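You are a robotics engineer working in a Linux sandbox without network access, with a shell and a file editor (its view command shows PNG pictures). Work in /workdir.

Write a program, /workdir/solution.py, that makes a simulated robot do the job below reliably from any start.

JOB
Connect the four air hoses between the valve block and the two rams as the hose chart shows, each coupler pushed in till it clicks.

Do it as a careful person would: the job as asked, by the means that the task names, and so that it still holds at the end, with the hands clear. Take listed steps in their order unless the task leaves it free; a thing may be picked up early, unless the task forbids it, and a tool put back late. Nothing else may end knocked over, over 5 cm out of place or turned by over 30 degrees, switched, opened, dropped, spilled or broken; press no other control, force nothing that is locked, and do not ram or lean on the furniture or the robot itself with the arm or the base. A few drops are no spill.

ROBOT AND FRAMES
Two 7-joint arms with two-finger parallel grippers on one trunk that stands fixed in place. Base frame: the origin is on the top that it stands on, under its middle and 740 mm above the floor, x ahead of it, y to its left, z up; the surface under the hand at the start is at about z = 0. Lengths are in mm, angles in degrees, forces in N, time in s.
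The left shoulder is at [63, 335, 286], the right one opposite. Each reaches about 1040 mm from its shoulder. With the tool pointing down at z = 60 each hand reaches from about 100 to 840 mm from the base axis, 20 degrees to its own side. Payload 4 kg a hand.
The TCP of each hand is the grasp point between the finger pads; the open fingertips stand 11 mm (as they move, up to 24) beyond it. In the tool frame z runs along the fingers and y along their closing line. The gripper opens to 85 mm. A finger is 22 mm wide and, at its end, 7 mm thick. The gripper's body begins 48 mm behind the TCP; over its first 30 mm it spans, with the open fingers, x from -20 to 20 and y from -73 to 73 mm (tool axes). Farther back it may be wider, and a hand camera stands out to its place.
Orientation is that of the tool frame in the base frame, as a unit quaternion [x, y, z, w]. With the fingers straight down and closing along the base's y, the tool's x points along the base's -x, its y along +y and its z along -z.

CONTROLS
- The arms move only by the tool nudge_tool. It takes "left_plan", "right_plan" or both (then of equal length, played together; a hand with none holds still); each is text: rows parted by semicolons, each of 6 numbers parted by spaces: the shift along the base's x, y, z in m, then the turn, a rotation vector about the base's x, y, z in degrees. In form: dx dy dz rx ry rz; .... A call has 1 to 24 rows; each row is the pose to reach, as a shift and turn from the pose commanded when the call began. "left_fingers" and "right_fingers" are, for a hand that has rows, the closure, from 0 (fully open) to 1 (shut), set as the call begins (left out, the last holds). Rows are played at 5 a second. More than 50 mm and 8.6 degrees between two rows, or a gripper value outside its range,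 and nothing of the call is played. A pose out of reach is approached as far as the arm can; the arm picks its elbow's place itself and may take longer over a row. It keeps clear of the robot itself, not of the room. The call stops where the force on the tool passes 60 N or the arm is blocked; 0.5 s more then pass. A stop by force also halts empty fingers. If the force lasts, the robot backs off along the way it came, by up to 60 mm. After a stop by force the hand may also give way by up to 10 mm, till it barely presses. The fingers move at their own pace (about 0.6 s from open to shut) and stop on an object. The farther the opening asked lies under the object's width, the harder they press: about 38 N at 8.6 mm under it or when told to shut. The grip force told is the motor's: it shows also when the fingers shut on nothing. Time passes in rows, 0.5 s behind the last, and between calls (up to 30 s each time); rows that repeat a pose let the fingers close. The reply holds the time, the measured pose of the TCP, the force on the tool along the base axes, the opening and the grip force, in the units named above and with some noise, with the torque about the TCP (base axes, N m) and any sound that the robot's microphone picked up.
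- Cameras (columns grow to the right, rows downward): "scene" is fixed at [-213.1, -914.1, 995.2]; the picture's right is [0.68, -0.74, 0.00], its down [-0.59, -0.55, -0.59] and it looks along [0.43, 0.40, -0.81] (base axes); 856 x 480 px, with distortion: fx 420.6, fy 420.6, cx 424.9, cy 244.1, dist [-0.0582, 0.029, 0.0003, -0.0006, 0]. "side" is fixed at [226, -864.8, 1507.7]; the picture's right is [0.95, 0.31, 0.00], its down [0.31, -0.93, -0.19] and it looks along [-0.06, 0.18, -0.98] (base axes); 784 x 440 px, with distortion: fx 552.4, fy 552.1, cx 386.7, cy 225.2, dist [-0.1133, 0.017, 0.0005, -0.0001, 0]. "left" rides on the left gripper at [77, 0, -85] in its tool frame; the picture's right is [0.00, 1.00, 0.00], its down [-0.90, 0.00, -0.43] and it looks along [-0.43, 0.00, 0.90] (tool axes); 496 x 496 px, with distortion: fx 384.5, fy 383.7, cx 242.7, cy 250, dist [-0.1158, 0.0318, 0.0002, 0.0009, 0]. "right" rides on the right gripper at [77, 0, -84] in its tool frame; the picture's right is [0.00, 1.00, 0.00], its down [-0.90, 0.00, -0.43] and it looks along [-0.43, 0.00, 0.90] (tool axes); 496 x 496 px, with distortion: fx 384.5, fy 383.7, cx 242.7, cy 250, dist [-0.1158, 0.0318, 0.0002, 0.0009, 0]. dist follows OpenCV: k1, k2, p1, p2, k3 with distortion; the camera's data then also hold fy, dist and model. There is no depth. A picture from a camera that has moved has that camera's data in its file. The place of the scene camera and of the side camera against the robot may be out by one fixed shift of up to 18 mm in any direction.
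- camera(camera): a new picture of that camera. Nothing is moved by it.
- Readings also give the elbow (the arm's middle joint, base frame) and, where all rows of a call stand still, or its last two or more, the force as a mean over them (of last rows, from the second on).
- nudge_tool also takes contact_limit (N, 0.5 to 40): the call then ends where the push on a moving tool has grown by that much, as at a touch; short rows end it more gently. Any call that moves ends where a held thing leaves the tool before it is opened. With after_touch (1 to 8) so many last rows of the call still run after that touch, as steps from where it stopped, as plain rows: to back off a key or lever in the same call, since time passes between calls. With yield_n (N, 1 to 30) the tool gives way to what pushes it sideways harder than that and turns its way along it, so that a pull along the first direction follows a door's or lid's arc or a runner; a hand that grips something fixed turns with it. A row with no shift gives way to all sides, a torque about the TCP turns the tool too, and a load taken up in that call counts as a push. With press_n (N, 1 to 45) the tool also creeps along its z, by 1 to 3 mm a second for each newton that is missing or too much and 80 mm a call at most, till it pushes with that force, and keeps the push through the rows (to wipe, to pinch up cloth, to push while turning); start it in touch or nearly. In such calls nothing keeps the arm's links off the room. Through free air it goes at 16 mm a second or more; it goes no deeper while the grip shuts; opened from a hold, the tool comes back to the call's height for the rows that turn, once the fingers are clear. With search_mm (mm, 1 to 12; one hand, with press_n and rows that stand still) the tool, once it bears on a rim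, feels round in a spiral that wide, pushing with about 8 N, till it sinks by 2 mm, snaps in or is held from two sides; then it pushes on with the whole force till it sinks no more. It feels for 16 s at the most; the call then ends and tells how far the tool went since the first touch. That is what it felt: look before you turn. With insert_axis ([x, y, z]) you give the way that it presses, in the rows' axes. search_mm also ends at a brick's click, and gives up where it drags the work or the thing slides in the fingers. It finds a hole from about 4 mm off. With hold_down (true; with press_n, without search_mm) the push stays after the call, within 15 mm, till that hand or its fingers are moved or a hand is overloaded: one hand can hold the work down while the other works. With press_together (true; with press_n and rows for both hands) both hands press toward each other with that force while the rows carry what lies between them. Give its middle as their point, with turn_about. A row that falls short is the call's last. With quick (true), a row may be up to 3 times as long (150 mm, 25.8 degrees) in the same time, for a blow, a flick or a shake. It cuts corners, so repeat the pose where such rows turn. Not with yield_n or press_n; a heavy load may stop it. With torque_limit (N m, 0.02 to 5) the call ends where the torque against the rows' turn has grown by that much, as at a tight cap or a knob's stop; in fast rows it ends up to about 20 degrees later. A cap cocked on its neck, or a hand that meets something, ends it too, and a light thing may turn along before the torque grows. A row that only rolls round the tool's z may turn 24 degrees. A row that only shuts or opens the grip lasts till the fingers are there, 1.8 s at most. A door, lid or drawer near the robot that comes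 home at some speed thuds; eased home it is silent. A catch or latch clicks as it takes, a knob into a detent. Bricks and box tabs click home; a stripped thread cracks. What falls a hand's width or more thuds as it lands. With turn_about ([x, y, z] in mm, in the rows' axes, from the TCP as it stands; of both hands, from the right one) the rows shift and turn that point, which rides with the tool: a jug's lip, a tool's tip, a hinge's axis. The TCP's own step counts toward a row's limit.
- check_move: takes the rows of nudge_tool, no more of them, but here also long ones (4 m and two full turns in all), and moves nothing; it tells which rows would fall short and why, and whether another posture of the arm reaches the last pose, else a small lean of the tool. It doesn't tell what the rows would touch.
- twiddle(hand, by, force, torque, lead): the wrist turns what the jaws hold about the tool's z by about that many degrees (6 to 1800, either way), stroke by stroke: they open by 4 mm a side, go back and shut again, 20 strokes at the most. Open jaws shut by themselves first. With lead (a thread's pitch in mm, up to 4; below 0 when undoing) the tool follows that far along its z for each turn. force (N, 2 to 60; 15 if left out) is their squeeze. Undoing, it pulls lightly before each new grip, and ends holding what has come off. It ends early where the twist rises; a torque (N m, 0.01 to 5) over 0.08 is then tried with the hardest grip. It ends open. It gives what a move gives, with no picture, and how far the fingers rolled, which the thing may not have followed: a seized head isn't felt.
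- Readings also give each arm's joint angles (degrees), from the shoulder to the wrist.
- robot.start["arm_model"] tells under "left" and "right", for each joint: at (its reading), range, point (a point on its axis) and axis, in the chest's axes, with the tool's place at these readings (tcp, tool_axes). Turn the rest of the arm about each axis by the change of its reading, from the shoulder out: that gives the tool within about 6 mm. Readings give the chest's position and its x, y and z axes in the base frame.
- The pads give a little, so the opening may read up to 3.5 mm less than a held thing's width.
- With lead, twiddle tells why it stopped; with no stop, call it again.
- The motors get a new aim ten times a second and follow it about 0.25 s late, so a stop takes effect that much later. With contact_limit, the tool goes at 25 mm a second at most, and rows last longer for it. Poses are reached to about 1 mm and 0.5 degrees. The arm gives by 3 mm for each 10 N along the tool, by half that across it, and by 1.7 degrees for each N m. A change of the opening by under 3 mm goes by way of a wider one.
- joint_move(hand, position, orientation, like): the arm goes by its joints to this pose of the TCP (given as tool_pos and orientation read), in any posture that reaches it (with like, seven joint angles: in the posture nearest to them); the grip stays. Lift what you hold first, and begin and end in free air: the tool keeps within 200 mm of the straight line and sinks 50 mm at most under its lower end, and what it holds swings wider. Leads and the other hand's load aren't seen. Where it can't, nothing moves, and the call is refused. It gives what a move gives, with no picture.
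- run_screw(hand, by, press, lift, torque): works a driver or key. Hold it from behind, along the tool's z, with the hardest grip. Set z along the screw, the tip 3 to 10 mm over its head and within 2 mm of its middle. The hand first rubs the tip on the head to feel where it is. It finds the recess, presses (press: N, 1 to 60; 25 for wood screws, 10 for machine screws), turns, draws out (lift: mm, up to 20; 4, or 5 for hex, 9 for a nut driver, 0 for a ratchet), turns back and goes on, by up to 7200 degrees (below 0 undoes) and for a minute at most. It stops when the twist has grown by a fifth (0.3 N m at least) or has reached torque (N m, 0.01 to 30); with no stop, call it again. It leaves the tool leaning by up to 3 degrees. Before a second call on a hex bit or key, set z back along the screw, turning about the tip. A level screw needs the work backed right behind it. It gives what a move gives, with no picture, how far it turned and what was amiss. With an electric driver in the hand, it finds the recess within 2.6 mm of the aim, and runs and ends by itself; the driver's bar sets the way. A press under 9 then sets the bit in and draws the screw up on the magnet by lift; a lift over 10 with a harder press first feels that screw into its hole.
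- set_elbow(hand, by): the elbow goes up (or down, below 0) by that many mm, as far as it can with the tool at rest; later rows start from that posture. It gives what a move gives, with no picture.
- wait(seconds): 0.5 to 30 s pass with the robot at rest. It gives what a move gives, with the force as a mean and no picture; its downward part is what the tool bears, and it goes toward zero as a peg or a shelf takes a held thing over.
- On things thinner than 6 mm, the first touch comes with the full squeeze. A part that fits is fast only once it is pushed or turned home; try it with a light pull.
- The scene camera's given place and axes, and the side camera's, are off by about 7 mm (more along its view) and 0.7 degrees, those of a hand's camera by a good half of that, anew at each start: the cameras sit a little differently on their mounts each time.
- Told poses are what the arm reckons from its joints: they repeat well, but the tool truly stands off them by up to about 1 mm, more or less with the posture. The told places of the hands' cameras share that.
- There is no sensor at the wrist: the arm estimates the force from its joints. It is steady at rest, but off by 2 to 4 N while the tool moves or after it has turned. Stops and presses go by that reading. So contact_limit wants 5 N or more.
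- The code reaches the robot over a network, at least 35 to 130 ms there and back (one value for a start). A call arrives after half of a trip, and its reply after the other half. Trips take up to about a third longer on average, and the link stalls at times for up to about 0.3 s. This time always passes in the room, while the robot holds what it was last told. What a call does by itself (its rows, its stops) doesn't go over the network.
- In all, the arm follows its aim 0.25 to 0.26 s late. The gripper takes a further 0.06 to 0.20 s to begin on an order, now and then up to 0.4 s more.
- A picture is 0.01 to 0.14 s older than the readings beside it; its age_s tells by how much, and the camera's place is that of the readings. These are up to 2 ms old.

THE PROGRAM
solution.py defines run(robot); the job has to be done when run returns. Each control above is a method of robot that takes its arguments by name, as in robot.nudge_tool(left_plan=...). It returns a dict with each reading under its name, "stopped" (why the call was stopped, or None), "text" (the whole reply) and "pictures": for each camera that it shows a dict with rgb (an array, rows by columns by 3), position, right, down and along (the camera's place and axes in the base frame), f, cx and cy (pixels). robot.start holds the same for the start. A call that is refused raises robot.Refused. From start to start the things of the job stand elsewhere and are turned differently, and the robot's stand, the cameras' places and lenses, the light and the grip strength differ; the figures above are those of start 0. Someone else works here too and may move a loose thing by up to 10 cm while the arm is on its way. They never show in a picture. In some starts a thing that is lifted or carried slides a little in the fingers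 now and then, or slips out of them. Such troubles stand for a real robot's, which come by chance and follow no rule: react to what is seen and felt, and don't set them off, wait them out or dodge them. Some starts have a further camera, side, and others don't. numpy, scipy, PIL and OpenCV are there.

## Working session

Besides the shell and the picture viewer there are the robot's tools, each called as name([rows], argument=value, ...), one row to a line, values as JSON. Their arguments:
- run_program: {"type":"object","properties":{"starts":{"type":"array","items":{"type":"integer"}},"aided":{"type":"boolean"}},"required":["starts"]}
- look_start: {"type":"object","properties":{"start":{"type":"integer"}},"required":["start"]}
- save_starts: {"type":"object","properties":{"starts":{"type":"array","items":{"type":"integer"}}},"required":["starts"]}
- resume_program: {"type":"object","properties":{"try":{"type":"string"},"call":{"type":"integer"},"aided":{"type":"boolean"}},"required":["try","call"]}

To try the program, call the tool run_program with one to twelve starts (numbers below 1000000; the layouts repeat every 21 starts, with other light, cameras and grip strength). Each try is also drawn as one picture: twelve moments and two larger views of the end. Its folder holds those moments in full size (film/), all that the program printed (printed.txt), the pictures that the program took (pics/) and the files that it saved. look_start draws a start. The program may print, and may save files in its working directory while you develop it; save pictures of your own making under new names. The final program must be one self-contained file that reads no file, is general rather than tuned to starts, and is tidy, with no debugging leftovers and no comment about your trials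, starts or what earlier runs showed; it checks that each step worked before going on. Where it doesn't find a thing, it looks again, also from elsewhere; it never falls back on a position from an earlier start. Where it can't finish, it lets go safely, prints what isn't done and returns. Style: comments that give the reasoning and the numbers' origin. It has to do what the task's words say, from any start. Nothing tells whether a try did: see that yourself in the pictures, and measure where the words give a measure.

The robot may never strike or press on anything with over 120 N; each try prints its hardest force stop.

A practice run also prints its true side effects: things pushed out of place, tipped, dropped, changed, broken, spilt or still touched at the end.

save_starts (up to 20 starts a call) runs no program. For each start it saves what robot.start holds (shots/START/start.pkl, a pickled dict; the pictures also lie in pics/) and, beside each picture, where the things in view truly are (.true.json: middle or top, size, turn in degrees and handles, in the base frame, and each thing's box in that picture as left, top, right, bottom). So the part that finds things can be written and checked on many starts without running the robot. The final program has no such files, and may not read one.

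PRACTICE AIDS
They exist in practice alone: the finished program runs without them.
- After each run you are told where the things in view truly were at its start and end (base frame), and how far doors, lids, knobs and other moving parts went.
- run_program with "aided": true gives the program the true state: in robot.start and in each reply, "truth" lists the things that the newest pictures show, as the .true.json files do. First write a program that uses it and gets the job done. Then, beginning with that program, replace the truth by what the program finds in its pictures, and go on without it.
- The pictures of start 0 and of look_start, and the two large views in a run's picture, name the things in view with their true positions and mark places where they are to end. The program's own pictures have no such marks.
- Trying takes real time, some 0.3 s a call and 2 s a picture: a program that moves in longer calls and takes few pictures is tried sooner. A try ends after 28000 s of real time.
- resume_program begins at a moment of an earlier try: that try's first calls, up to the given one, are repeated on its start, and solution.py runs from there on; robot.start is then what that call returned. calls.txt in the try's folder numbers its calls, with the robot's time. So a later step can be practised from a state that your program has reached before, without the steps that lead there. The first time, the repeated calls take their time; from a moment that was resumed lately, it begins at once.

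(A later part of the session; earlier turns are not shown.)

run_program(starts=[212,214,216,219,222,223,224,225,226,228,229,230])

```text
start 212: the program ran to its end; ended at 713 s after 270 calls; force stops 0; side effects: none; picture: runs/028_start212/film.png
truly, at the start (base frame, mm): blue air hose middle [274.0, -174.0, 4.0]; blue coupler middle [266.0, 9.0, 8.0], turned -2.0 degrees; blue coupler middle [282.0, -358.0, 8.0], turned -176.0 degrees; orange air hose middle [284.0, -637.0, 4.0]; orange coupler middle [292.0, -444.0, 8.0], turned -3.0 degrees; orange coupler middle [263.0, -830.0, 8.0], turned 175.0 degrees; green air hose middle [164.0, -611.0, 4.0]; green coupler middle [126.0, -401.0, 8.0], turned 10.0 degrees; green coupler middle [189.0, -823.0, 8.0], turned -172.0 degrees; yellow air hose middle [255.0, -269.0, 6.0]; yellow coupler middle [335.0, -94.0, 9.0], turned 149.0 degrees; yellow coupler middle [203.0, -455.0, 8.0], turned -13.0 degrees; star cookie middle [435.0, 125.0, 14.0], turned -60.0 degrees; star cookie middle [325.0, 110.0, 14.0], turned 9.0 degrees; hose chart middle [530.0, -457.0, 183.0], turned -80.0 degrees; pastry board middle [355.0, 195.0, 4.0], turned -90.0 degrees
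truly, at the end (base frame, mm): blue air hose middle [212.0, -395.0, 24.0]; blue coupler middle [309.0, -433.0, 40.0], turned 109.0 degrees; blue coupler middle [309.0, -352.0, 40.0], turned -91.0 degrees; orange air hose middle [213.0, -562.0, 24.0]; orange coupler middle [309.0, -648.0, 40.0], turned -71.0 degrees; orange coupler middle [309.0, -478.0, 40.0], turned -91.0 degrees; green air hose middle [214.0, -396.0, 29.0]; green coupler middle [309.0, -268.0, 40.0], turned -82.0 degrees; green coupler middle [309.0, -523.0, 40.0], turned -91.0 degrees; yellow air hose middle [212.0, -649.0, 29.0]; yellow coupler middle [309.0, -568.0, 40.0], turned 90.0 degrees; yellow coupler middle [309.0, -732.0, 40.0], turned 90.0 degrees; hose chart middle [530.0, -457.0, 183.0], turned -80.0 degrees
orange hose: connected to valve 2
orange hose: connected to nozzle ram A
yellow hose: connected to valve 4
yellow hose: connected to nozzle ram B
blue hose: connected to valve 1
blue hose: connected to dose ram B
green hose: connected to valve 3
green hose: connected to dose ram A
All four hoses are connected.

start 214: the program ran to its end; ended at 827 s after 332 calls; force stops 0; side effects: none; picture: runs/028_start214/film.png
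truly, at the start (base frame, mm): blue air hose middle [243.0, -381.0, 4.0]; blue coupler middle [182.0, -208.0, 8.0], turned 18.0 degrees; blue coupler middle [292.0, -558.0, 8.0], turned -164.0 degrees; orange air hose middle [212.0, -687.0, 4.0]; orange coupler middle [180.0, -496.0, 8.0], turned 9.0 degrees; orange coupler middle [232.0, -880.0, 8.0], turned -173.0 degrees; green air hose middle [64.0, -639.0, 4.0]; green coupler middle [61.0, -426.0, 8.0], turned 0.0 degrees; green coupler middle [52.0, -852.0, 8.0], turned 178.0 degrees; yellow air hose middle [305.0, -280.0, 4.0]; yellow coupler middle [316.0, -87.0, 8.0], turned -6.0 degrees; yellow coupler middle [291.0, -474.0, 8.0], turned 177.0 degrees; star cookie middle [435.0, 75.0, 14.0], turned -60.0 degrees; star cookie middle [325.0, 60.0, 14.0], turned 9.0 degrees; sugar topper middle [315.0, 145.0, 31.0], turned -90.0 degrees; pastry board middle [355.0, 145.0, 4.0], turned -90.0 degrees
truly, at the end (base frame, mm): blue air hose middle [210.0, -443.0, 32.0]; blue coupler middle [309.0, -402.0, 40.0], turned -89.0 degrees; blue coupler middle [309.0, -483.0, 40.0], turned -89.0 degrees; orange air hose middle [213.0, -613.0, 25.0]; orange coupler middle [309.0, -527.0, 39.0], turned 77.0 degrees; orange coupler middle [309.0, -698.0, 40.0], turned -91.0 degrees; green air hose middle [215.0, -445.0, 29.0]; green coupler middle [309.0, -572.0, 40.0], turned -90.0 degrees; green coupler middle [309.0, -318.0, 40.0], turned -90.0 degrees; yellow air hose middle [211.0, -701.0, 29.0]; yellow coupler middle [309.0, -618.0, 40.0], turned -82.0 degrees; yellow coupler middle [310.0, -782.0, 40.0], turned -90.0 degrees; hose chart middle [531.0, -533.0, 183.0], turned -89.0 degrees
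orange hose: connected to nozzle ram A
orange hose: connected to valve 2
yellow hose: connected to valve 4
yellow hose: it is not in the fingers
yellow hose: shifted for a better grip
yellow hose: connected to nozzle ram B
green hose: connected to dose ram A
green hose: connected to valve 3
blue hose: shifted for a better grip
blue hose: connected to dose ram B
blue hose: connected to valve 1
All four hoses are connected.

start 216: the program ran to its end; ended at 589 s after 253 calls; force stops 0; side effects: none; picture: runs/028_start216/film.png
truly, at the start (base frame, mm): blue air hose middle [344.0, 144.0, 7.0]; blue coupler middle [181.0, 61.0, 8.0], turned 119.0 degrees; blue coupler middle [519.0, 194.0, 8.0], turned -77.0 degrees; orange air hose middle [520.0, 476.0, 4.0]; orange coupler middle [373.0, 350.0, 8.0], turned 130.0 degrees; orange coupler middle [675.0, 592.0, 8.0], turned -52.0 degrees; green air hose middle [593.0, 449.0, 4.0]; green coupler middle [418.0, 327.0, 8.0], turned 124.0 degrees; green coupler middle [776.0, 559.0, 8.0], turned -58.0 degrees; yellow air hose middle [348.0, 109.0, 4.0]; yellow coupler middle [226.0, -42.0, 8.0], turned 138.0 degrees; yellow coupler middle [476.0, 254.0, 8.0], turned -41.0 degrees; hose chart middle [257.0, 567.0, 183.0], turned 43.0 degrees
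truly, at the end (base frame, mm): blue air hose middle [340.0, 214.0, 27.0]; blue coupler middle [242.0, 256.0, 40.0], turned 45.0 degrees; blue coupler middle [299.0, 313.0, 40.0], turned 45.0 degrees; orange air hose middle [460.0, 336.0, 25.0]; orange coupler middle [331.0, 344.0, 39.0], turned 58.0 degrees; orange coupler middle [451.0, 465.0, 40.0], turned 44.0 degrees; green air hose middle [341.0, 219.0, 31.0]; green coupler middle [183.0, 196.0, 40.0], turned 47.0 degrees; green coupler middle [363.0, 376.0, 40.0], turned 37.0 degrees; yellow air hose middle [521.0, 397.0, 23.0]; yellow coupler middle [511.0, 524.0, 40.0], turned 44.0 degrees; yellow coupler middle [394.0, 408.0, 40.0], turned 44.0 degrees; hose chart middle [257.0, 567.0, 183.0], turned 43.0 degrees
yellow hose: connected to valve 4
yellow hose: connected to nozzle ram B
blue hose: connected to valve 1
blue hose: connected to dose ram B
orange hose: connected to nozzle ram A
orange hose: connected to valve 2
green hose: connected to valve 3
green hose: connected to dose ram A
All four hoses are connected.

start 219: the program ran to its end; ended at 808 s after 298 calls; force stops 0; side effects: none; picture: runs/028_start219/film.png
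truly, at the start (base frame, mm): blue air hose middle [227.0, -330.0, 4.0]; blue coupler middle [291.0, -502.0, 8.0], turned -157.0 degrees; orange air hose middle [137.0, -641.0, 4.0]; orange coupler middle [106.0, -450.0, 8.0], turned 8.0 degrees; orange coupler middle [156.0, -834.0, 8.0], turned -173.0 degrees; green air hose middle [73.0, -647.0, 4.0]; green coupler middle [33.0, -438.0, 8.0], turned 10.0 degrees; green coupler middle [100.0, -859.0, 8.0], turned -172.0 degrees; yellow air hose middle [275.0, -301.0, 7.0]; yellow coupler middle [332.0, -116.0, 8.0], turned -17.0 degrees; yellow coupler middle [198.0, -478.0, 8.0], turned 158.0 degrees; hose chart middle [521.0, -485.0, 183.0], turned -96.0 degrees; star cookie middle [435.0, 125.0, 14.0], turned -60.0 degrees; star cookie middle [325.0, 110.0, 14.0], turned 9.0 degrees; pastry board middle [355.0, 195.0, 4.0], turned -90.0 degrees
truly, at the end (base frame, mm): blue air hose middle [212.0, -396.0, 26.0]; blue coupler middle [309.0, -433.0, 40.0], turned -92.0 degrees; blue coupler middle [309.0, -352.0, 40.0], turned -93.0 degrees; orange air hose middle [212.0, -562.0, 29.0]; orange coupler middle [309.0, -648.0, 40.0], turned -83.0 degrees; orange coupler middle [309.0, -477.0, 40.0], turned -93.0 degrees; green air hose middle [216.0, -395.0, 23.0]; green coupler middle [309.0, -268.0, 40.0], turned -85.0 degrees; green coupler middle [309.0, -522.0, 40.0], turned -93.0 degrees; yellow air hose middle [212.0, -651.0, 28.0]; yellow coupler middle [309.0, -732.0, 40.0], turned -90.0 degrees; yellow coupler middle [309.0, -567.0, 40.0], turned -88.0 degrees; hose chart middle [521.0, -485.0, 183.0], turned -96.0 degrees
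yellow hose: connected to nozzle ram B
yellow hose: it is not where it was seen
yellow hose: connected to valve 4
green hose: connected to valve 3
green hose: connected to dose ram A
orange hose: connected to valve 2
orange hose: connected to nozzle ram A
blue hose: shifted for a better grip
blue hose: connected to valve 1
blue hose: connected to dose ram B
All four hoses are connected.

start 222: the program ran to its end; ended at 158 s after 54 calls; force stops 0; side effects: none; picture: runs/028_start222/film.png
truly, at the start (base frame, mm): blue air hose middle [377.0, 112.0, 4.0]; blue coupler middle [262.0, -31.0, 8.0], turned 140.0 degrees; blue coupler middle [502.0, 247.0, 8.0], turned -42.0 degrees; orange air hose middle [565.0, 504.0, 4.0]; orange coupler middle [445.0, 352.0, 8.0], turned 141.0 degrees; orange coupler middle [695.0, 648.0, 8.0], turned -41.0 degrees; green air hose middle [513.0, 347.0, 4.0]; green coupler middle [398.0, 166.0, 8.0], turned 147.0 degrees; green coupler middle [638.0, 519.0, 8.0], turned -35.0 degrees; yellow air hose middle [243.0, 228.0, 4.0]; yellow coupler middle [122.0, 77.0, 8.0], turned 140.0 degrees; yellow coupler middle [374.0, 370.0, 8.0], turned -42.0 degrees; hose chart middle [264.0, 576.0, 183.0], turned 37.0 degrees
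truly, at the end (base frame, mm): blue air hose middle [377.0, 112.0, 4.0]; blue coupler middle [262.0, -31.0, 8.0], turned 140.0 degrees; blue coupler middle [502.0, 247.0, 8.0], turned -42.0 degrees; orange air hose middle [565.0, 504.0, 4.0]; orange coupler middle [445.0, 352.0, 8.0], turned 141.0 degrees; orange coupler middle [695.0, 648.0, 8.0], turned -41.0 degrees; green air hose middle [513.0, 347.0, 4.0]; green coupler middle [398.0, 166.0, 8.0], turned 147.0 degrees; green coupler middle [638.0, 519.0, 8.0], turned -35.0 degrees; yellow air hose middle [243.0, 228.0, 4.0]; yellow coupler middle [122.0, 77.0, 8.0], turned 140.0 degrees; yellow coupler middle [374.0, 370.0, 8.0], turned -42.0 degrees; hose chart middle [264.0, 576.0, 183.0], turned 37.0 degrees
Not done, no hose is connected: the module and its chart were not found.

start 223: the program ran to its end; ended at 579 s after 247 calls; force stops 0; side effects: none; picture: runs/028_start223/film.png
truly, at the start (base frame, mm): blue air hose middle [302.0, 225.0, 7.0]; blue coupler middle [228.0, 57.0, 8.0], turned 152.0 degrees; blue coupler middle [397.0, 381.0, 8.0], turned -32.0 degrees; orange air hose middle [463.0, 468.0, 4.0]; orange coupler middle [328.0, 328.0, 8.0], turned 134.0 degrees; orange coupler middle [590.0, 613.0, 8.0], turned -34.0 degrees; green air hose middle [568.0, 408.0, 4.0]; green coupler middle [424.0, 250.0, 8.0], turned 137.0 degrees; green coupler middle [722.0, 556.0, 8.0], turned -45.0 degrees; yellow air hose middle [251.0, 112.0, 4.0]; yellow coupler middle [149.0, -53.0, 8.0], turned 148.0 degrees; yellow coupler middle [362.0, 270.0, 8.0], turned -32.0 degrees; hose chart middle [269.0, 587.0, 183.0], turned 42.0 degrees
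truly, at the end (base frame, mm): blue air hose middle [340.0, 215.0, 27.0]; blue coupler middle [299.0, 313.0, 40.0], turned -135.0 degrees; blue coupler middle [242.0, 256.0, 40.0], turned 45.0 degrees; orange air hose middle [459.0, 336.0, 25.0]; orange coupler middle [331.0, 344.0, 40.0], turned 46.0 degrees; orange coupler middle [451.0, 465.0, 40.0], turned 46.0 degrees; green air hose middle [341.0, 219.0, 32.0]; green coupler middle [183.0, 196.0, 40.0], turned 47.0 degrees; green coupler middle [363.0, 376.0, 40.0], turned 45.0 degrees; yellow air hose middle [521.0, 398.0, 22.0]; yellow coupler middle [394.0, 408.0, 40.0], turned 47.0 degrees; yellow coupler middle [511.0, 524.0, 40.0], turned 46.0 degrees; hose chart middle [269.0, 587.0, 183.0], turned 42.0 degrees
yellow hose: connected to nozzle ram B
yellow hose: connected to valve 4
orange hose: connected to nozzle ram A
orange hose: connected to valve 2
blue hose: connected to valve 1
blue hose: connected to dose ram B
green hose: connected to valve 3
green hose: connected to dose ram A
All four hoses are connected.

start 224: the program ran to its end; ended at 759 s after 272 calls; force stops 0; side effects: none; picture: runs/028_start224/film.png
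truly, at the start (base frame, mm): blue air hose middle [198.0, -239.0, 4.0]; blue coupler middle [240.0, -62.0, 8.0], turned 170.0 degrees; blue coupler middle [119.0, -404.0, 8.0], turned -29.0 degrees; orange air hose middle [256.0, -760.0, 4.0]; orange coupler middle [261.0, -566.0, 8.0], turned -2.0 degrees; orange coupler middle [238.0, -952.0, 8.0], turned 176.0 degrees; green air hose middle [18.0, -660.0, 4.0]; green coupler middle [1.0, -447.0, 8.0], turned 3.0 degrees; green coupler middle [20.0, -873.0, 8.0], turned -178.0 degrees; yellow air hose middle [187.0, -289.0, 7.0]; yellow coupler middle [123.0, -106.0, 8.0], turned 17.0 degrees; yellow coupler middle [243.0, -474.0, 8.0], turned -161.0 degrees; hose chart middle [506.0, -602.0, 183.0], turned -94.0 degrees; star cookie middle [385.0, 75.0, 14.0], turned -60.0 degrees; star cookie middle [275.0, 60.0, 14.0], turned 9.0 degrees
truly, at the end (base frame, mm): blue air hose middle [162.0, -442.0, 22.0]; blue coupler middle [259.0, -402.0, 40.0], turned 89.0 degrees; blue coupler middle [259.0, -483.0, 40.0], turned 91.0 degrees; orange air hose middle [162.0, -613.0, 25.0]; orange coupler middle [258.0, -527.0, 39.0], turned -66.0 degrees; orange coupler middle [259.0, -698.0, 40.0], turned -92.0 degrees; green air hose middle [165.0, -446.0, 27.0]; green coupler middle [259.0, -318.0, 40.0], turned -91.0 degrees; green coupler middle [259.0, -572.0, 40.0], turned -89.0 degrees; yellow air hose middle [160.0, -700.0, 31.0]; yellow coupler middle [259.0, -618.0, 40.0], turned -87.0 degrees; yellow coupler middle [259.0, -782.0, 40.0], turned -89.0 degrees; hose chart middle [506.0, -602.0, 183.0], turned -94.0 degrees
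orange hose: connected to nozzle ram A
orange hose: connected to valve 2
yellow hose: connected to valve 4
yellow hose: connected to nozzle ram B
blue hose: connected to dose ram B
blue hose: connected to valve 1
green hose: connected to valve 3
green hose: connected to dose ram A
All four hoses are connected.

start 225: the program ran to its end; ended at 600 s after 251 calls; force stops 0; side effects: none; picture: runs/028_start225/film.png
truly, at the start (base frame, mm): blue air hose middle [207.0, 62.0, 4.0]; blue coupler middle [64.0, -52.0, 8.0], turned 128.0 degrees; blue coupler middle [358.0, 168.0, 8.0], turned -54.0 degrees; orange air hose middle [631.0, 417.0, 7.0]; orange coupler middle [685.0, 238.0, 8.0], turned -155.0 degrees; orange coupler middle [661.0, 600.0, 8.0], turned -20.0 degrees; green air hose middle [539.0, 314.0, 4.0]; green coupler middle [441.0, 124.0, 8.0], turned 153.0 degrees; green coupler middle [642.0, 501.0, 8.0], turned -24.0 degrees; yellow air hose middle [233.0, 173.0, 4.0]; yellow coupler middle [119.0, 17.0, 8.0], turned 143.0 degrees; yellow coupler middle [357.0, 322.0, 8.0], turned -39.0 degrees; hose chart middle [251.0, 562.0, 183.0], turned 46.0 degrees
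truly, at the end (base frame, mm): blue air hose middle [340.0, 214.0, 26.0]; blue coupler middle [242.0, 256.0, 40.0], turned 43.0 degrees; blue coupler middle [299.0, 313.0, 40.0], turned 45.0 degrees; orange air hose middle [460.0, 335.0, 30.0]; orange coupler middle [451.0, 465.0, 40.0], turned -135.0 degrees; orange coupler middle [331.0, 344.0, 40.0], turned -115.0 degrees; green air hose middle [341.0, 217.0, 29.0]; green coupler middle [183.0, 196.0, 40.0], turned 45.0 degrees; green coupler middle [364.0, 375.0, 40.0], turned 43.0 degrees; yellow air hose middle [522.0, 397.0, 31.0]; yellow coupler middle [511.0, 524.0, 40.0], turned 44.0 degrees; yellow coupler middle [394.0, 408.0, 40.0], turned -154.0 degrees; hose chart middle [251.0, 562.0, 183.0], turned 46.0 degrees
blue hose: connected to valve 1
blue hose: connected to dose ram B
green hose: connected to dose ram A
green hose: connected to valve 3
orange hose: connected to valve 2
orange hose: connected to nozzle ram A
yellow hose: connected to nozzle ram B
yellow hose: connected to valve 4
All four hoses are connected.

start 226: the program ran to its end; ended at 672 s after 278 calls; force stops 0; side effects: none; picture: runs/028_start226/film.png
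truly, at the start (base frame, mm): blue air hose middle [249.0, -419.0, 4.0]; blue coupler middle [193.0, -244.0, 8.0], turned 17.0 degrees; blue coupler middle [293.0, -598.0, 8.0], turned -165.0 degrees; orange air hose middle [155.0, -681.0, 7.0]; orange coupler middle [210.0, -495.0, 8.0], turned -20.0 degrees; orange coupler middle [98.0, -866.0, 8.0], turned 164.0 degrees; green air hose middle [185.0, -692.0, 4.0]; green coupler middle [132.0, -486.0, 8.0], turned 12.0 degrees; green coupler middle [210.0, -903.0, 8.0], turned -177.0 degrees; yellow air hose middle [200.0, -385.0, 4.0]; yellow coupler middle [148.0, -198.0, 8.0], turned 14.0 degrees; yellow coupler middle [236.0, -575.0, 8.0], turned -170.0 degrees; hose chart middle [543.0, -624.0, 183.0], turned -94.0 degrees; star cookie middle [435.0, 75.0, 14.0], turned -60.0 degrees; star cookie middle [325.0, 60.0, 14.0], turned 9.0 degrees; sugar topper middle [315.0, 145.0, 31.0], turned -90.0 degrees
truly, at the end (base frame, mm): blue air hose middle [210.0, -442.0, 31.0]; blue coupler middle [309.0, -402.0, 40.0], turned 85.0 degrees; blue coupler middle [309.0, -483.0, 40.0], turned -96.0 degrees; orange air hose middle [212.0, -613.0, 28.0]; orange coupler middle [309.0, -528.0, 40.0], turned 124.0 degrees; orange coupler middle [309.0, -698.0, 40.0], turned -91.0 degrees; green air hose middle [215.0, -445.0, 28.0]; green coupler middle [309.0, -318.0, 40.0], turned 87.0 degrees; green coupler middle [309.0, -573.0, 40.0], turned -91.0 degrees; yellow air hose middle [212.0, -700.0, 25.0]; yellow coupler middle [309.0, -618.0, 40.0], turned -89.0 degrees; yellow coupler middle [309.0, -782.0, 40.0], turned -97.0 degrees; hose chart middle [543.0, -624.0, 183.0], turned -94.0 degrees
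yellow hose: connected to nozzle ram B
yellow hose: connected to valve 4
orange hose: connected to valve 2
orange hose: connected to nozzle ram A
green hose: connected to valve 3
green hose: connected to dose ram A
blue hose: shifted for a better grip
blue hose: connected to dose ram B
blue hose: connected to valve 1
All four hoses are connected.

start 228: the program ran to its end; ended at 750 s after 271 calls; force stops 0; side effects: none; picture: runs/028_start228/film.png
truly, at the start (base frame, mm): blue air hose middle [214.0, -367.0, 8.0]; blue coupler middle [143.0, -197.0, 8.0], turned -153.0 degrees; blue coupler middle [277.0, -539.0, 8.0], turned 13.0 degrees; orange air hose middle [200.0, -624.0, 4.0]; orange coupler middle [136.0, -441.0, 8.0], turned 18.0 degrees; orange coupler middle [251.0, -811.0, 8.0], turned -164.0 degrees; green air hose middle [180.0, -728.0, 4.0]; green coupler middle [146.0, -517.0, 8.0], turned 8.0 degrees; green coupler middle [200.0, -941.0, 8.0], turned -174.0 degrees; yellow air hose middle [265.0, -311.0, 4.0]; yellow coupler middle [277.0, -119.0, 8.0], turned 1.0 degrees; yellow coupler middle [215.0, -496.0, 8.0], turned 162.0 degrees; star cookie middle [435.0, 125.0, 14.0], turned -60.0 degrees; star cookie middle [325.0, 110.0, 14.0], turned 9.0 degrees; fondant ring middle [240.0, 95.0, 14.0], turned -90.0 degrees; pastry board middle [355.0, 195.0, 4.0], turned -90.0 degrees
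truly, at the end (base frame, mm): blue air hose middle [212.0, -395.0, 24.0]; blue coupler middle [309.0, -433.0, 40.0], turned -91.0 degrees; blue coupler middle [310.0, -352.0, 40.0], turned -90.0 degrees; orange air hose middle [212.0, -563.0, 28.0]; orange coupler middle [309.0, -648.0, 40.0], turned 84.0 degrees; orange coupler middle [309.0, -478.0, 40.0], turned -91.0 degrees; green air hose middle [214.0, -396.0, 30.0]; green coupler middle [309.0, -268.0, 40.0], turned 92.0 degrees; green coupler middle [308.0, -523.0, 40.0], turned 90.0 degrees; yellow air hose middle [212.0, -650.0, 26.0]; yellow coupler middle [309.0, -567.0, 40.0], turned -89.0 degrees; yellow coupler middle [309.0, -732.0, 40.0], turned -89.0 degrees; hose chart middle [544.0, -469.0, 183.0], turned -74.0 degrees
yellow hose: connected to valve 4
yellow hose: connected to nozzle ram B
orange hose: connected to valve 2
orange hose: connected to nozzle ram A
blue hose: connected to valve 1
blue hose: connected to dose ram B
green hose: connected to valve 3
green hose: connected to dose ram A
All four hoses are connected.

start 229: the program ran to its end; ended at 710 s after 263 calls; force stops 0; side effects: none; picture: runs/028_start229/film.png
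truly, at the start (base frame, mm): blue air hose middle [289.0, -319.0, 4.0]; blue coupler middle [279.0, -136.0, 8.0], turned 2.0 degrees; blue coupler middle [286.0, -503.0, 8.0], turned -180.0 degrees; orange air hose middle [290.0, -759.0, 4.0]; orange coupler middle [264.0, -567.0, 8.0], turned 7.0 degrees; orange coupler middle [303.0, -952.0, 8.0], turned -175.0 degrees; green air hose middle [162.0, -696.0, 4.0]; green coupler middle [94.0, -493.0, 8.0], turned 18.0 degrees; green coupler middle [216.0, -902.0, 8.0], turned -164.0 degrees; yellow air hose middle [253.0, -235.0, 4.0]; yellow coupler middle [221.0, -45.0, 8.0], turned 9.0 degrees; yellow coupler middle [272.0, -428.0, 8.0], turned -173.0 degrees; hose chart middle [523.0, -452.0, 183.0], turned -84.0 degrees; star cookie middle [435.0, 125.0, 14.0], turned -60.0 degrees; star cookie middle [325.0, 110.0, 14.0], turned 9.0 degrees; pastry board middle [355.0, 195.0, 4.0], turned -90.0 degrees
truly, at the end (base frame, mm): blue air hose middle [212.0, -395.0, 24.0]; blue coupler middle [309.0, -433.0, 40.0], turned 119.0 degrees; blue coupler middle [309.0, -352.0, 40.0], turned -91.0 degrees; orange air hose middle [212.0, -562.0, 27.0]; orange coupler middle [309.0, -648.0, 40.0], turned 82.0 degrees; orange coupler middle [309.0, -478.0, 40.0], turned -97.0 degrees; green air hose middle [214.0, -396.0, 30.0]; green coupler middle [309.0, -268.0, 40.0], turned 91.0 degrees; green coupler middle [309.0, -523.0, 40.0], turned 107.0 degrees; yellow air hose middle [211.0, -650.0, 26.0]; yellow coupler middle [309.0, -568.0, 40.0], turned -84.0 degrees; yellow coupler middle [309.0, -732.0, 40.0], turned -90.0 degrees; hose chart middle [523.0, -452.0, 183.0], turned -84.0 degrees
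yellow hose: connected to valve 4
yellow hose: connected to nozzle ram B
orange hose: connected to valve 2
orange hose: connected to nozzle ram A
blue hose: connected to valve 1
blue hose: connected to dose ram B
green hose: connected to valve 3
green hose: connected to dose ram A
All four hoses are connected.

start 230: the program ran to its end; ended at 708 s after 257 calls; force stops 0; side effects: none; picture: runs/028_start230/film.png
truly, at the start (base frame, mm): blue air hose middle [254.0, -202.0, 4.0]; blue coupler middle [193.0, -28.0, 8.0], turned 18.0 degrees; blue coupler middle [302.0, -379.0, 8.0], turned -164.0 degrees; orange air hose middle [190.0, -757.0, 4.0]; orange coupler middle [241.0, -570.0, 8.0], turned -16.0 degrees; orange coupler middle [127.0, -940.0, 8.0], turned 162.0 degrees; green air hose middle [71.0, -630.0, 4.0]; green coupler middle [73.0, -416.0, 8.0], turned -1.0 degrees; green coupler middle [55.0, -843.0, 8.0], turned 177.0 degrees; yellow air hose middle [165.0, -296.0, 4.0]; yellow coupler middle [119.0, -108.0, 8.0], turned 13.0 degrees; yellow coupler middle [199.0, -487.0, 8.0], turned -169.0 degrees; hose chart middle [541.0, -500.0, 183.0], turned -89.0 degrees; star cookie middle [435.0, 125.0, 14.0], turned -60.0 degrees; star cookie middle [325.0, 110.0, 14.0], turned 9.0 degrees
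truly, at the end (base frame, mm): blue air hose middle [212.0, -396.0, 25.0]; blue coupler middle [309.0, -433.0, 40.0], turned 99.0 degrees; blue coupler middle [309.0, -352.0, 40.0], turned -93.0 degrees; orange air hose middle [212.0, -563.0, 28.0]; orange coupler middle [309.0, -478.0, 40.0], turned -86.0 degrees; orange coupler middle [309.0, -648.0, 40.0], turned -91.0 degrees; green air hose middle [216.0, -395.0, 22.0]; green coupler middle [309.0, -268.0, 40.0], turned 89.0 degrees; green coupler middle [309.0, -523.0, 40.0], turned -92.0 degrees; yellow air hose middle [210.0, -650.0, 31.0]; yellow coupler middle [309.0, -568.0, 40.0], turned -90.0 degrees; yellow coupler middle [309.0, -732.0, 40.0], turned -89.0 degrees; hose chart middle [541.0, -500.0, 183.0], turned -89.0 degrees
green hose: connected to valve 3
green hose: connected to dose ram A
orange hose: connected to valve 2
orange hose: connected to nozzle ram A
yellow hose: connected to valve 4
yellow hose: connected to nozzle ram B
blue hose: connected to valve 1
blue hose: connected to dose ram B
All four hoses are connected.
```

View /workdir/runs/028_start222/film.png

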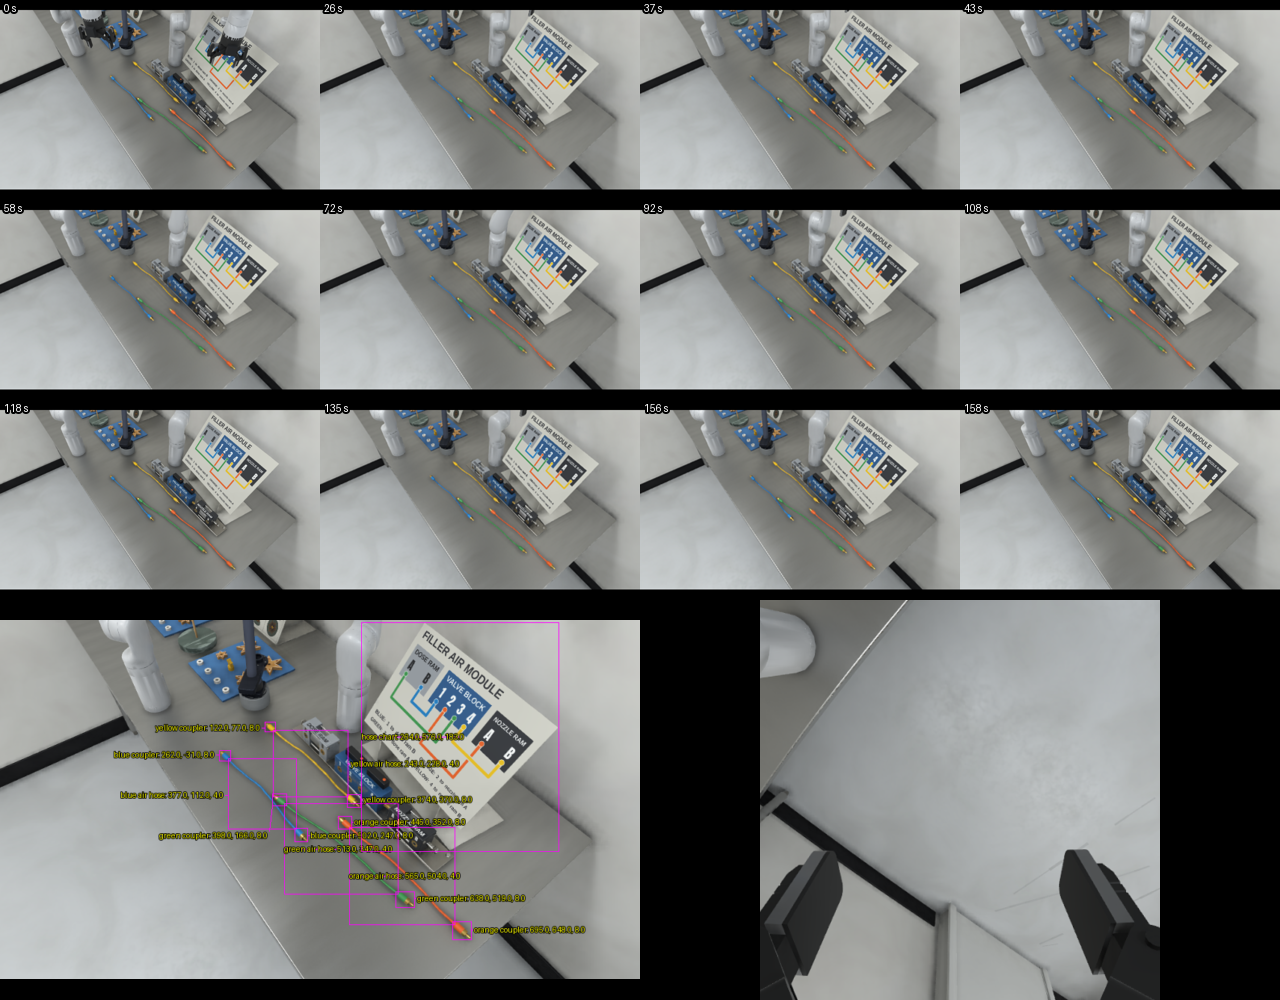

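```bash
cd /workdir; ls runs/028_start222 runs/028_start222/pics; cat runs/028_start222/calls.txt | cut -c1-150; cat src/00_head.py src/10_view.py src/20_find.py
```

```text
runs/028_start222:
calls.txt
film
film.png
pics
printed.txt
solution.py

runs/028_start222/pics:
000_left.json
000_left.png
000_right.json
000_right.png
000_scene.json
000_scene.png
000_side.json
000_side.png
007_left.json
007_left.png
010_left.json
010_left.png
013_left.json
013_left.png
016_left.json
016_left.png
019_left.json
019_left.png
022_left.json
022_left.png
030_left.json
030_left.png
033_left.json
033_left.png
034_scene.json
034_scene.png
035_side.json
035_side.png
038_left.json
038_left.png
041_left.json
041_left.png
043_left.json
043_left.png
046_left.json
046_left.png
049_left.json
049_left.png
051_left.json
051_left.png
052_scene.json
052_scene.png
053_side.json
053_side.png
056_left.json
056_left.png
058_left.json
058_left.png
061_left.json
061_left.png
063_left.json
063_left.png
066_left.json
066_left.png
068_left.json
068_left.png
069_scene.json
069_scene.png
070_side.json
070_side.png
1 1.2 s nudge_tool
2 2.4 s nudge_tool
3 16.4 s joint_move
4 26.2 s joint_move
5 26.3 s camera
6 31.6 s joint_move
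7 31.7 s camera
8 37.0 s joint_move
9 37.1 s camera
10 43.0 s joint_move
11 43.0 s camera
12 50.5 s joint_move
13 50.5 s camera
14 58.2 s joint_move
15 58.3 s camera
16 64.0 s joint_move
17 65.6 s joint_move
18 68.0 s joint_move
19 68.1 s camera
20 72.3 s joint_move
21 72.4 s camera
22 74.9 s camera
23 75.0 s camera
24 92.2 s joint_move
25 92.3 s camera
26 97.7 s joint_move
27 97.8 s camera
28 102.6 s joint_move
29 102.6 s camera
30 108.2 s joint_move
31 108.3 s camera
32 116.2 s joint_move
33 116.2 s camera
34 118.2 s joint_move
35 118.2 s camera
36 118.4 s camera
37 118.5 s camera
38 134.6 s joint_move
39 134.7 s camera
40 139.8 s joint_move
41 139.9 s camera
42 144.1 s joint_move
43 144.2 s camera
44 149.2 s joint_move
45 149.3 s camera
46 156.0 s joint_move
47 156.1 s camera
48 157.5 s joint_move
49 157.6 s camera
50 157.8 s camera
51 157.8 s camera
"""Connect the four air hoses of the filler air module as its hose chart shows.

The arm nearest to the module does the job; the other one is parked.  The
program finds the chart and the module, reads which colour belongs to which
port, measures the ports with the hand camera (which calibrates that camera as
well) and then plugs in one coupler after the other: look, grip from above,
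carry, aim by the camera, push till it clicks, and try it with a light pull.

Lengths are in mm, angles in degrees, forces in N.  The table top is z = 0.
"""
import collections
import contextlib
import copy
import functools
import itertools

import cv2
import numpy as np
from scipy import ndimage
from scipy.optimize import approx_fprime, least_squares
from scipy.spatial import cKDTree
from scipy.spatial.transform import Rotation

UP = np.array([0.0, 0.0, 1.0])
COLOURS = ("blue", "green", "orange", "yellow")

# The module, triangulated with the hand camera.  Its frame has the origin on the table under the
# middle of the port face, x into that face, y to the left along it.
PORT_NAMES = ("dose ram A", "dose ram B", "valve 1", "valve 2", "valve 3", "valve 4",
              "nozzle ram A", "nozzle ram B")
PORT_Y = np.array([232.0, 147.5, 67.5, 22.5, -22.5, -67.5, -147.5, -232.0])
PORT_Z = 40.0
MODULE_BOXES = np.array([  # low corner, high corner
    [[-3, -310, 0], [62, 310, 11]],      # base plate
    [[0, -91, 0], [50, 91, 77]],         # valve block
    [[26, -80, 0], [48, 80, 101]],       # solenoids with their override buttons
    [[0, 128, 0], [56, 252, 80]],        # dose ram
    [[0, -252, 0], [56, -128, 80]],      # nozzle ram
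    [[15, -285, 0], [42, 285, 56]],      # piston rods and nuts
], float)

# The chart is an A3 sheet that leans back on a stand behind the module: its lean, the rough place of
# its lower edge (x, z), and how far left of its middle it draws the ports.
CHART_LEAN, CHART_FOOT = np.radians(30.0), (95.0, 106.0)
CHART_PORTS = np.array([172.0, 110.0, 51.0, 17.0, -17.0, -51.0, -110.0, -172.0])


# ------------------------------------------------------------------ geometry

def heading(yaw):
    """The level unit vector that points along this yaw."""
    a = np.radians(yaw)
    return np.array([np.cos(a), np.sin(a), 0.0])


def yaw_of(vector):
    return float(np.degrees(np.arctan2(vector[1], vector[0])))


def wrap(angle):
    return (angle + 180.0) % 360.0 - 180.0


def turned(axes, angles):
    return Rotation.from_euler(axes, angles, degrees=True).as_matrix()


def unit(vectors):
    return vectors / (np.linalg.norm(vectors, axis=-1, keepdims=True) + 1e-9)


def axes_of(poses):
    """Forward, left and up of poses (x, y, z, yaw, pitch, roll); pitch > 0 lifts the nose."""
    return turned("ZXY", np.asarray(poses, float)[..., [3, 5, 4]] * [1, 1, -1])


def pose_from(place, axes):
    yaw, roll, pitch = Rotation.from_matrix(axes).as_euler("ZXY", degrees=True)
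    return np.r_[place, yaw, -pitch, roll]


def around(poses, points):
    """Points given in the frame of each pose, as points in space."""
    poses = np.asarray(poses, float)
    return poses[..., None, :3] + np.asarray(points, float) @ np.swapaxes(axes_of(poses), -1, -2)


class Frame:
    """A frame that stands on the table."""

    def __init__(self, x, y, yaw):
        self.origin, self.yaw = np.array([x, y, 0.0]), float(yaw)
        self.axes = turned("z", yaw)

    def world(self, points):
        return np.asarray(points, float) @ self.axes.T + self.origin

    def local(self, points):
        return (np.asarray(points, float) - self.origin) @ self.axes


def on_chart(left, up):
    """Places on the chart's sheet as points in the module's frame."""
    left, up = np.broadcast_arrays(np.asarray(left, float), np.asarray(up, float))
    return np.stack([CHART_FOOT[0] + up * np.sin(CHART_LEAN), left,
                     CHART_FOOT[1] + up * np.cos(CHART_LEAN)], -1)


# ------------------------------------------------------------------ pictures

class View:
    """One picture, white-balanced, with its camera."""

    def __init__(self, picture):
        self.place = np.array(picture["position"], float)
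        u, _, vt = np.linalg.svd(np.array([picture[k] for k in ("right", "down", "along")], float))
        self.axes = u @ vt
        self.lens = np.array([[picture["f"], 0, picture["cx"]],
                              [0, picture.get("fy", picture["f"]), picture["cy"]], [0, 0, 1.0]])
        self.dist = np.array(picture.get("dist", np.zeros(5)), float)
        self.rgb = self.balanced(np.asarray(picture["rgb"], np.float32))

    @staticmethod
    def balanced(rgb):
        """Most of any picture is grey steel, wall or floor, so its commonest tint is the cast."""
        pixels = rgb[::4, ::4].reshape(-1, 3)
        usable = (pixels.min(1) > 35) & (pixels.max(1) < 245)
        if usable.sum() < 200:
            return rgb
        tint = np.log(pixels[usable] / pixels[usable][:, 1:2])
        cast = np.zeros(3)
        for width in (0.5, 0.2, 0.1):
            near = np.abs(tint - cast).max(1) < width
            if near.any():
                cast = np.median(tint[near], 0)
        return rgb * np.exp(cast.mean() - cast).astype(np.float32)

    def maps(self):
        return colour_maps(self.rgb)

    def corrected(self, error):
        """The same picture with the camera shifted (mm) and turned (degrees) in its own axes."""
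        view = copy.copy(self)
        view.place = self.place + error[:3] @ self.axes
        view.axes = Rotation.from_rotvec(error[3:], degrees=True).as_matrix() @ self.axes
        return view

    def seen_from(self, pose):
        """The same picture with the camera given in the frame of a pose."""
        view = copy.copy(self)
        view.place, view.axes = (self.place - pose[:3]) @ axes_of(pose), self.axes @ axes_of(pose)
        return view

    def project(self, points):
        """Pixels of points; those behind or far beside the camera land outside the picture."""
        p = (np.asarray(points, float) - self.place) @ self.axes.T
        depth = np.maximum(p[..., 2], 1e-3)
        x, y = np.clip(p[..., 0] / depth, -3, 3), np.clip(p[..., 1] / depth, -3, 3)
        r = np.minimum(x * x + y * y, 2.0)
        k1, k2, p1, p2, k3 = self.dist
        gain = 1 + r * (k1 + r * (k2 + r * k3))
        return np.stack([
            self.lens[0, 0] * (x * gain + 2 * p1 * x * y + p2 * (r + 2 * x * x)) + self.lens[0, 2],
            self.lens[1, 1] * (y * gain + 2 * p2 * x * y + p1 * (r + 2 * y * y)) + self.lens[1, 2]], -1)

    def rays(self, pixels):
        pixels = np.asarray(pixels, float)
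        if pixels.size == 0:
            return np.zeros((0, 3))
        flat = cv2.undistortPoints(pixels.reshape(-1, 1, 2), self.lens, self.dist).reshape(-1, 2)
        return (np.c_[flat, np.ones(len(flat))] @ self.axes).reshape(pixels.shape[:-1] + (3,))

    def at_height(self, pixels, z):
        """Where the pixels' rays come down to a height; far away if they do not."""
        rays = self.rays(pixels)
        return self.place + rays * ((z - self.place[2]) / np.minimum(rays[..., 2:], -1e-3))

    def inside(self, pixels, border=0):
        rows, columns = self.rgb.shape[:2]
        return ((pixels >= border) & (pixels <= np.array([columns, rows]) - 1 - border)).all(-1)

    def sample(self, image, points):
        """Values of an image of this view at points in space; 0 outside of it."""
        return sample(image, self.project(points))


def sample(image, pixels):
    flat = np.asarray(pixels, np.float32).reshape(-1, 2)
    padded = np.zeros((-(-len(flat) // 1024) * 1024, 2), np.float32)  # remap wants a 2-D map
    padded[:len(flat)] = flat
    values = cv2.remap(image, padded.reshape(-1, 1024, 2), None, cv2.INTER_LINEAR)
    return values.reshape((-1,) + image.shape[2:])[:len(flat)].reshape(pixels.shape[:-1] + image.shape[2:])


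def ramp(value, low, high):
    return np.clip((value - low) / (high - low), 0.0, 1.0)


def colour_maps(rgb):
    """For each hose colour and for brass, how much each pixel looks like it (0 to 1)."""
    hue, saturation, value = cv2.split(cv2.cvtColor(rgb / 255.0, cv2.COLOR_RGB2HSV))
    # Hue, its tolerance and the least saturation, as the hand cameras show them.  Brass (saturation
    # 0.57) has the hue of the yellow plastic (0.78), so the brass map takes in that plastic too.
    paints = {"blue": (207, 22, 0.4), "green": (130, 38, 0.28), "orange": (14, 16, 0.42),
              "yellow": (46, 12, 0.61), "brass": (43, 14, 0.32)}
    return {name: (ramp(tolerance - np.abs(wrap(hue - middle)), -3, 3) * ramp(value, 0.08, 0.16)
                   * ramp(saturation - least, -0.09, 0.09)) for name, (middle, tolerance, least) in paints.items()}


# ------------------------------------------------------------------ the module, roughly

def tones(rgb):
    """Lightness and blueness, the two things that tell the module's painted parts apart."""
    logs = np.log(np.asarray(rgb, np.float32) + 20)
    return np.stack([logs.mean(-1), 1.5 * (logs[..., 2] - logs[..., 0])], -1)


@functools.cache
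def module_pattern():
    """Points, outward normals and tones of the module and of the table before it."""
    # Rough colours will do: they are only compared by correlation.
    blue, black, grey, steel = (35, 80, 135), (38, 38, 42), (135, 138, 145), (120, 118, 115)
    front, top = (-1, 0, 0), (0, 0, 1)
    block, caps = np.linspace(-84, 84, 10), np.array([137, 158, 222, 243])
    solenoids = [-72, -52, -32, -12, 18, 38, 58, 74]
    patches = [([0], block, [18, 30, 50, 70], front, blue), ([4, 22], block, [77], top, blue),
               ([26], solenoids, [88], front, black), ([36], solenoids, [99], top, black),
               ([0], -caps, [18, 40, 70], front, black), ([6, 28, 48], -caps, [79], top, black),
               ([0], caps, [18, 70], front, grey), ([6, 48], caps, [79], top, grey),
               ([-20, -45], np.linspace(-260, 260, 18), [0], top, steel),
               ([8, 28, 50], [-300, -275, 275, 300], [11], top, steel)]
    rows = [(point, normal, colour) for xs, ys, zs, normal, colour in patches
            for point in itertools.product(xs, ys, zs)]
    points, normals, colours = (np.array(column, float) for column in zip(*rows))
    return points, normals, tones(colours)


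def match_module(view, image, stands):
    """Correlation between the module, set down at each (x, y, yaw), and an image of tones and visibility."""
    points, normals, wanted = module_pattern()
    axes = turned("z", stands[:, 2:])
    placed = np.einsum("kij,nj->kni", axes, points)
    placed[..., :2] += stands[:, None, :2]
    facing = np.clip(np.einsum("kij,nj,kni->kn", axes, normals, unit(view.place - placed)), 0, 1)
    seen = view.sample(image, placed)
    weight = (facing * seen[..., 2])[..., None]
    total = weight.sum(1, keepdims=True) + 1e-6
    a, b = (v - (v * weight).sum(1, keepdims=True) / total for v in (seen[..., :2], wanted[None]))
    together, spread_a, spread_b = ((weight * v).sum((1, 2)) for v in (a * b, a * a, b * b))
    # A match that is mostly hidden, or much paler than the paint, is no evidence.
    shown = ramp(total[:, 0, 0] / (facing.sum(1) + 1e-6), 0.3, 0.8)
    return shown * together / np.sqrt(np.maximum(spread_a, 0.4 * spread_b) * spread_b + 1e-6)


def find_module(view, hidden, near=np.zeros(3), within=1300.0):
    """The correlation and the frame of the module's best match in a picture.

    The search starts from every blue spot, as if it were the valve block.
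    """
    usable = (~hidden).astype(np.float32)
    pixels = np.argwhere(ndimage.binary_opening(view.maps["blue"] * usable > 0.3, np.ones((2, 2))))[:, ::-1]
    spots = np.unique(np.round(view.at_height(pixels, 60.0)[:, :2] / 25), axis=0) * 25
    spots = spots[np.linalg.norm(spots - near[:2], axis=1) < within]
    if not len(spots):
        return 0.0, None
    stands = np.array([[*spot, yaw] for yaw in range(0, 360, 12) for spot in spots])
    pixel_size = np.linalg.norm(np.r_[np.median(spots, 0), 0] - view.place) / view.lens[0, 0]
    offsets = np.array(list(itertools.product((-1, 0, 1), repeat=3)))
    for blur, step, keep in ((9, 10, 40), (6, 6, 12), (4, 3, 4), (3, 1.5, 2), (3, 0.7, 1)):
        image = np.dstack([cv2.GaussianBlur(tones(view.rgb), (0, 0), blur / pixel_size), usable])
        scores = np.concatenate([match_module(view, image, part)
                                 for part in np.array_split(stands, len(stands) // 1000 + 1)])
        stands = stands[np.argsort(-scores)[:keep]]
        for _ in range(3):
            tries = stands[:, None] + offsets * [step, step, step * 0.4]
            scores = match_module(view, image, tries.reshape(-1, 3)).reshape(len(stands), -1)
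            stands = tries[np.arange(len(stands)), scores.argmax(1)]
    return float(scores.max()), Frame(*stands[0])


def module_guesses(view):
    """The three best matches in a picture: the chart's drawing and blue boards match somewhat too."""
    guesses, hidden = [], np.zeros(view.rgb.shape[:2], bool)
    for _ in range(3):
        score, module = find_module(view, hidden)
        if score < 0.5:
            break
        guesses.append((score, module))
        hidden |= module_silhouette(view, module)
    return guesses


def silhouette(view, corners):
    """Mask of the pixels that the hull of these corners covers."""
    mask = np.zeros(view.rgb.shape[:2], np.uint8)
    if ((corners - view.place) @ view.axes[2] > 0).all():
        cv2.fillConvexPoly(mask, cv2.convexHull(np.round(view.project(corners)).astype(np.int32)), 1)
    return mask.astype(bool)


def module_silhouette(view, module):
    return np.any([silhouette(view, module.world(list(itertools.product(*box.T)))) for box in MODULE_BOXES[1:]], 0)


def open_fingers(view):
    """Mask of the pixels that the open fingers cover in a hand camera's picture."""
    rows, columns = np.indices(view.rgb.shape[:2])
    return (rows > 285) & (np.abs(columns - view.lens[0, 2]) > 118) | (rows > 478)
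```

```bash
cd /workdir; cat src/30_ports.py; ls dev; python3 - <<'E'
from PIL import Image, ImageDraw
import glob
fs=sorted(glob.glob('runs/028_start222/pics/0[0-3]*_left.png'))[1:9]
im=Image.new('RGB',(4*400,2*400))
for i,f in enumerate(fs):
    a=Image.open(f).resize((400,400)); ImageDraw.Draw(a).text((5,5),f[-12:],fill=(255,0,0)); im.paste(a,(i%4*400,i//4*400))
im.save('view/m222.png')
E
```

```text
# ------------------------------------------------------------------ ports and chart, exactly

def port_places(module):
    return module.world(np.c_[np.zeros(8), PORT_Y, np.full(8, PORT_Z)])


def see_port(view, module, port, reach):
    """The pixel of a free port's hole, sought within `reach` mm of where it should be, or None.

    Seen square on, a port is a black hole of 7 mm in a brass hexagon of 19 mm.
    """
    centre = port_places(module)[port]
    sight = unit(view.place - centre)
    if -sight @ module.axes[:, 0] < 0.3 or not view.inside(view.project(centre), 14):
        return None
    step = 0.4
    ticks = np.arange(-round((reach + 15) / step), round((reach + 15) / step) + 1) * step
    left, up = np.meshgrid(ticks, ticks)
    points = centre + left[..., None] * module.axes[:, 1] + up[..., None] * UP
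    logs = np.log(view.sample(view.rgb, points) + 15)
    red, warm = logs[..., 0], logs[..., 0] - logs[..., 2]
    radius = np.hypot(*np.meshgrid(*[np.arange(-35, 36) * step] * 2))

    def ring(image, inner, outer):
        kernel = (ramp(radius, inner - 0.3, inner + 0.3) * ramp(-radius, -outer - 0.3, -outer + 0.3)).astype(np.float32)
        return cv2.filter2D(image, -1, kernel / kernel.sum())

    hole = ring(red, 4.6, 8.0) - ring(red, -1, 2.8)
    brass = ring(warm, 5.0, 8.5) - ring(warm, 11.5, 13.5)
    score = np.where(np.hypot(left, up) <= reach, np.minimum(hole, 1.6 * brass), -1)
    row, column = np.unravel_index(score.argmax(), score.shape)
    if score[row, column] < 0.4:
        return None
    # The hole's own edge gives the centre, whatever the brass happens to mirror.
    window = np.hypot(left - left[row, column], up - up[row, column])
    dark, light = np.percentile(red[window < 3], 25), np.percentile(red[(window > 4.6) & (window < 8)], 20)
    weight = ramp(-red, -(0.35 * dark + 0.65 * light), -(0.65 * dark + 0.35 * light) + 1e-3) * (window < 5.2)
    if light < dark + 0.25 or not 18 < weight.sum() * step ** 2 < 62:
        return None
    return view.project((points * weight[..., None]).sum((0, 1)) / weight.sum())


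def fit_module(views, sightings, module):
    """The module's frame and the hand camera's mounting error that explain the ports' pixels.

    sightings are (index of the view, port, pixel).  Also gives each sighting's miss in pixels.
    """
    def misses(x):
        places = port_places(Frame(*x[:3]))
        pixels = [view.corrected(x[3:]).project(places) for view in views]
        return np.reshape([pixels[index][port] - pixel for index, port, pixel in sightings], (-1, 2))

    # The camera's given place is good to about 4 mm and 0.4 degrees, a sighting to 0.7 pixels.
    fit = least_squares(lambda x: np.r_[misses(x).ravel() / 0.7, x[3:6] / 4, x[6:] / 0.4],
                        np.r_[module.origin[:2], module.yaw, np.zeros(6)], loss="soft_l1", f_scale=1.5)
    return Frame(*fit.x[:3]), fit.x[3:], np.linalg.norm(misses(fit.x), axis=1)


def read_chart(view, module):
    """For each colour its two ports, the left one first, or None if the chart is not shown whole.

    The chart draws the ports in a row as they are on the module, and each hose as a line from one
    to another, so the order of the lines' eight ends is the order of the ports.
    """
    left, up = np.meshgrid(np.arange(330, -331, -1.0), np.arange(0, 300, 1.0))
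    pivot = on_chart(0, 100) * [1, 1, 0]
    for turn in (0, 7, -7, 14, -14, 21, -21, 28, -28):  # it need not stand square to the module
        sheet = module.world((on_chart(left, up) - pivot) @ turned("z", turn).T + pivot)
        behind = module.local(view.at_height(view.project(sheet[::10, ::10]), 80.0))[..., 0] > 60
        behind = np.kron(behind, np.ones((10, 10), bool))[:left.shape[0], :left.shape[1]]
        ends = []
        for colour in COLOURS:
            # Of all that is painted in this colour, the line's level stretch is the lowest long thing.
            level = ndimage.binary_opening(behind & (view.sample(view.maps[colour], sheet) > 0.4), np.ones((1, 25)))
            pieces = [left[0, columns] for _, columns in ndimage.find_objects(ndimage.label(level)[0])]
            for piece in [piece for piece in pieces if len(piece) > 40][:1]:
                ends += [(piece.max() - 3, colour), (piece.min() + 3, colour)]
        if len(ends) < 8:
            continue
        places, colours = zip(*sorted(ends, reverse=True))
        misses = np.polyval(np.polyfit(CHART_PORTS, places, 1), CHART_PORTS) - places
        pairs = {colour: tuple(port for port in range(8) if colours[port] == colour) for colour in COLOURS}
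        # Every hose has to join one port of the valve block to one of a ram.
        if np.abs(misses).max() < 10 and all(sum(2 <= port <= 5 for port in pair) == 1 for pair in pairs.values()):
            return pairs
    return None


__pycache__
build.sh
camu.py
cases.py
ed.py
exp1.py
exp2.py
exp3.py
final.sh
frames.pkl
grid.py
judge.py
kin.py
lib0.py
montage.py
resume_lib.py
rp.py
sol.py
spy.py
stub.py
stub_fault.py
stub_fault2.py
t1.py
t10.py
t11.py
t12.py
t13.py
t14.py
t15.py
t16.py
t17.py
t18.py
t19.py
t2.py
t20.py
t21.py
t22.py
t23.py
t24.py
t25.py
t26.py
t27.py
t28.py
t29.py
t3.py
t4.py
t5.py
t6.py
t7.py
t8.py
t9.py
truth.py
```

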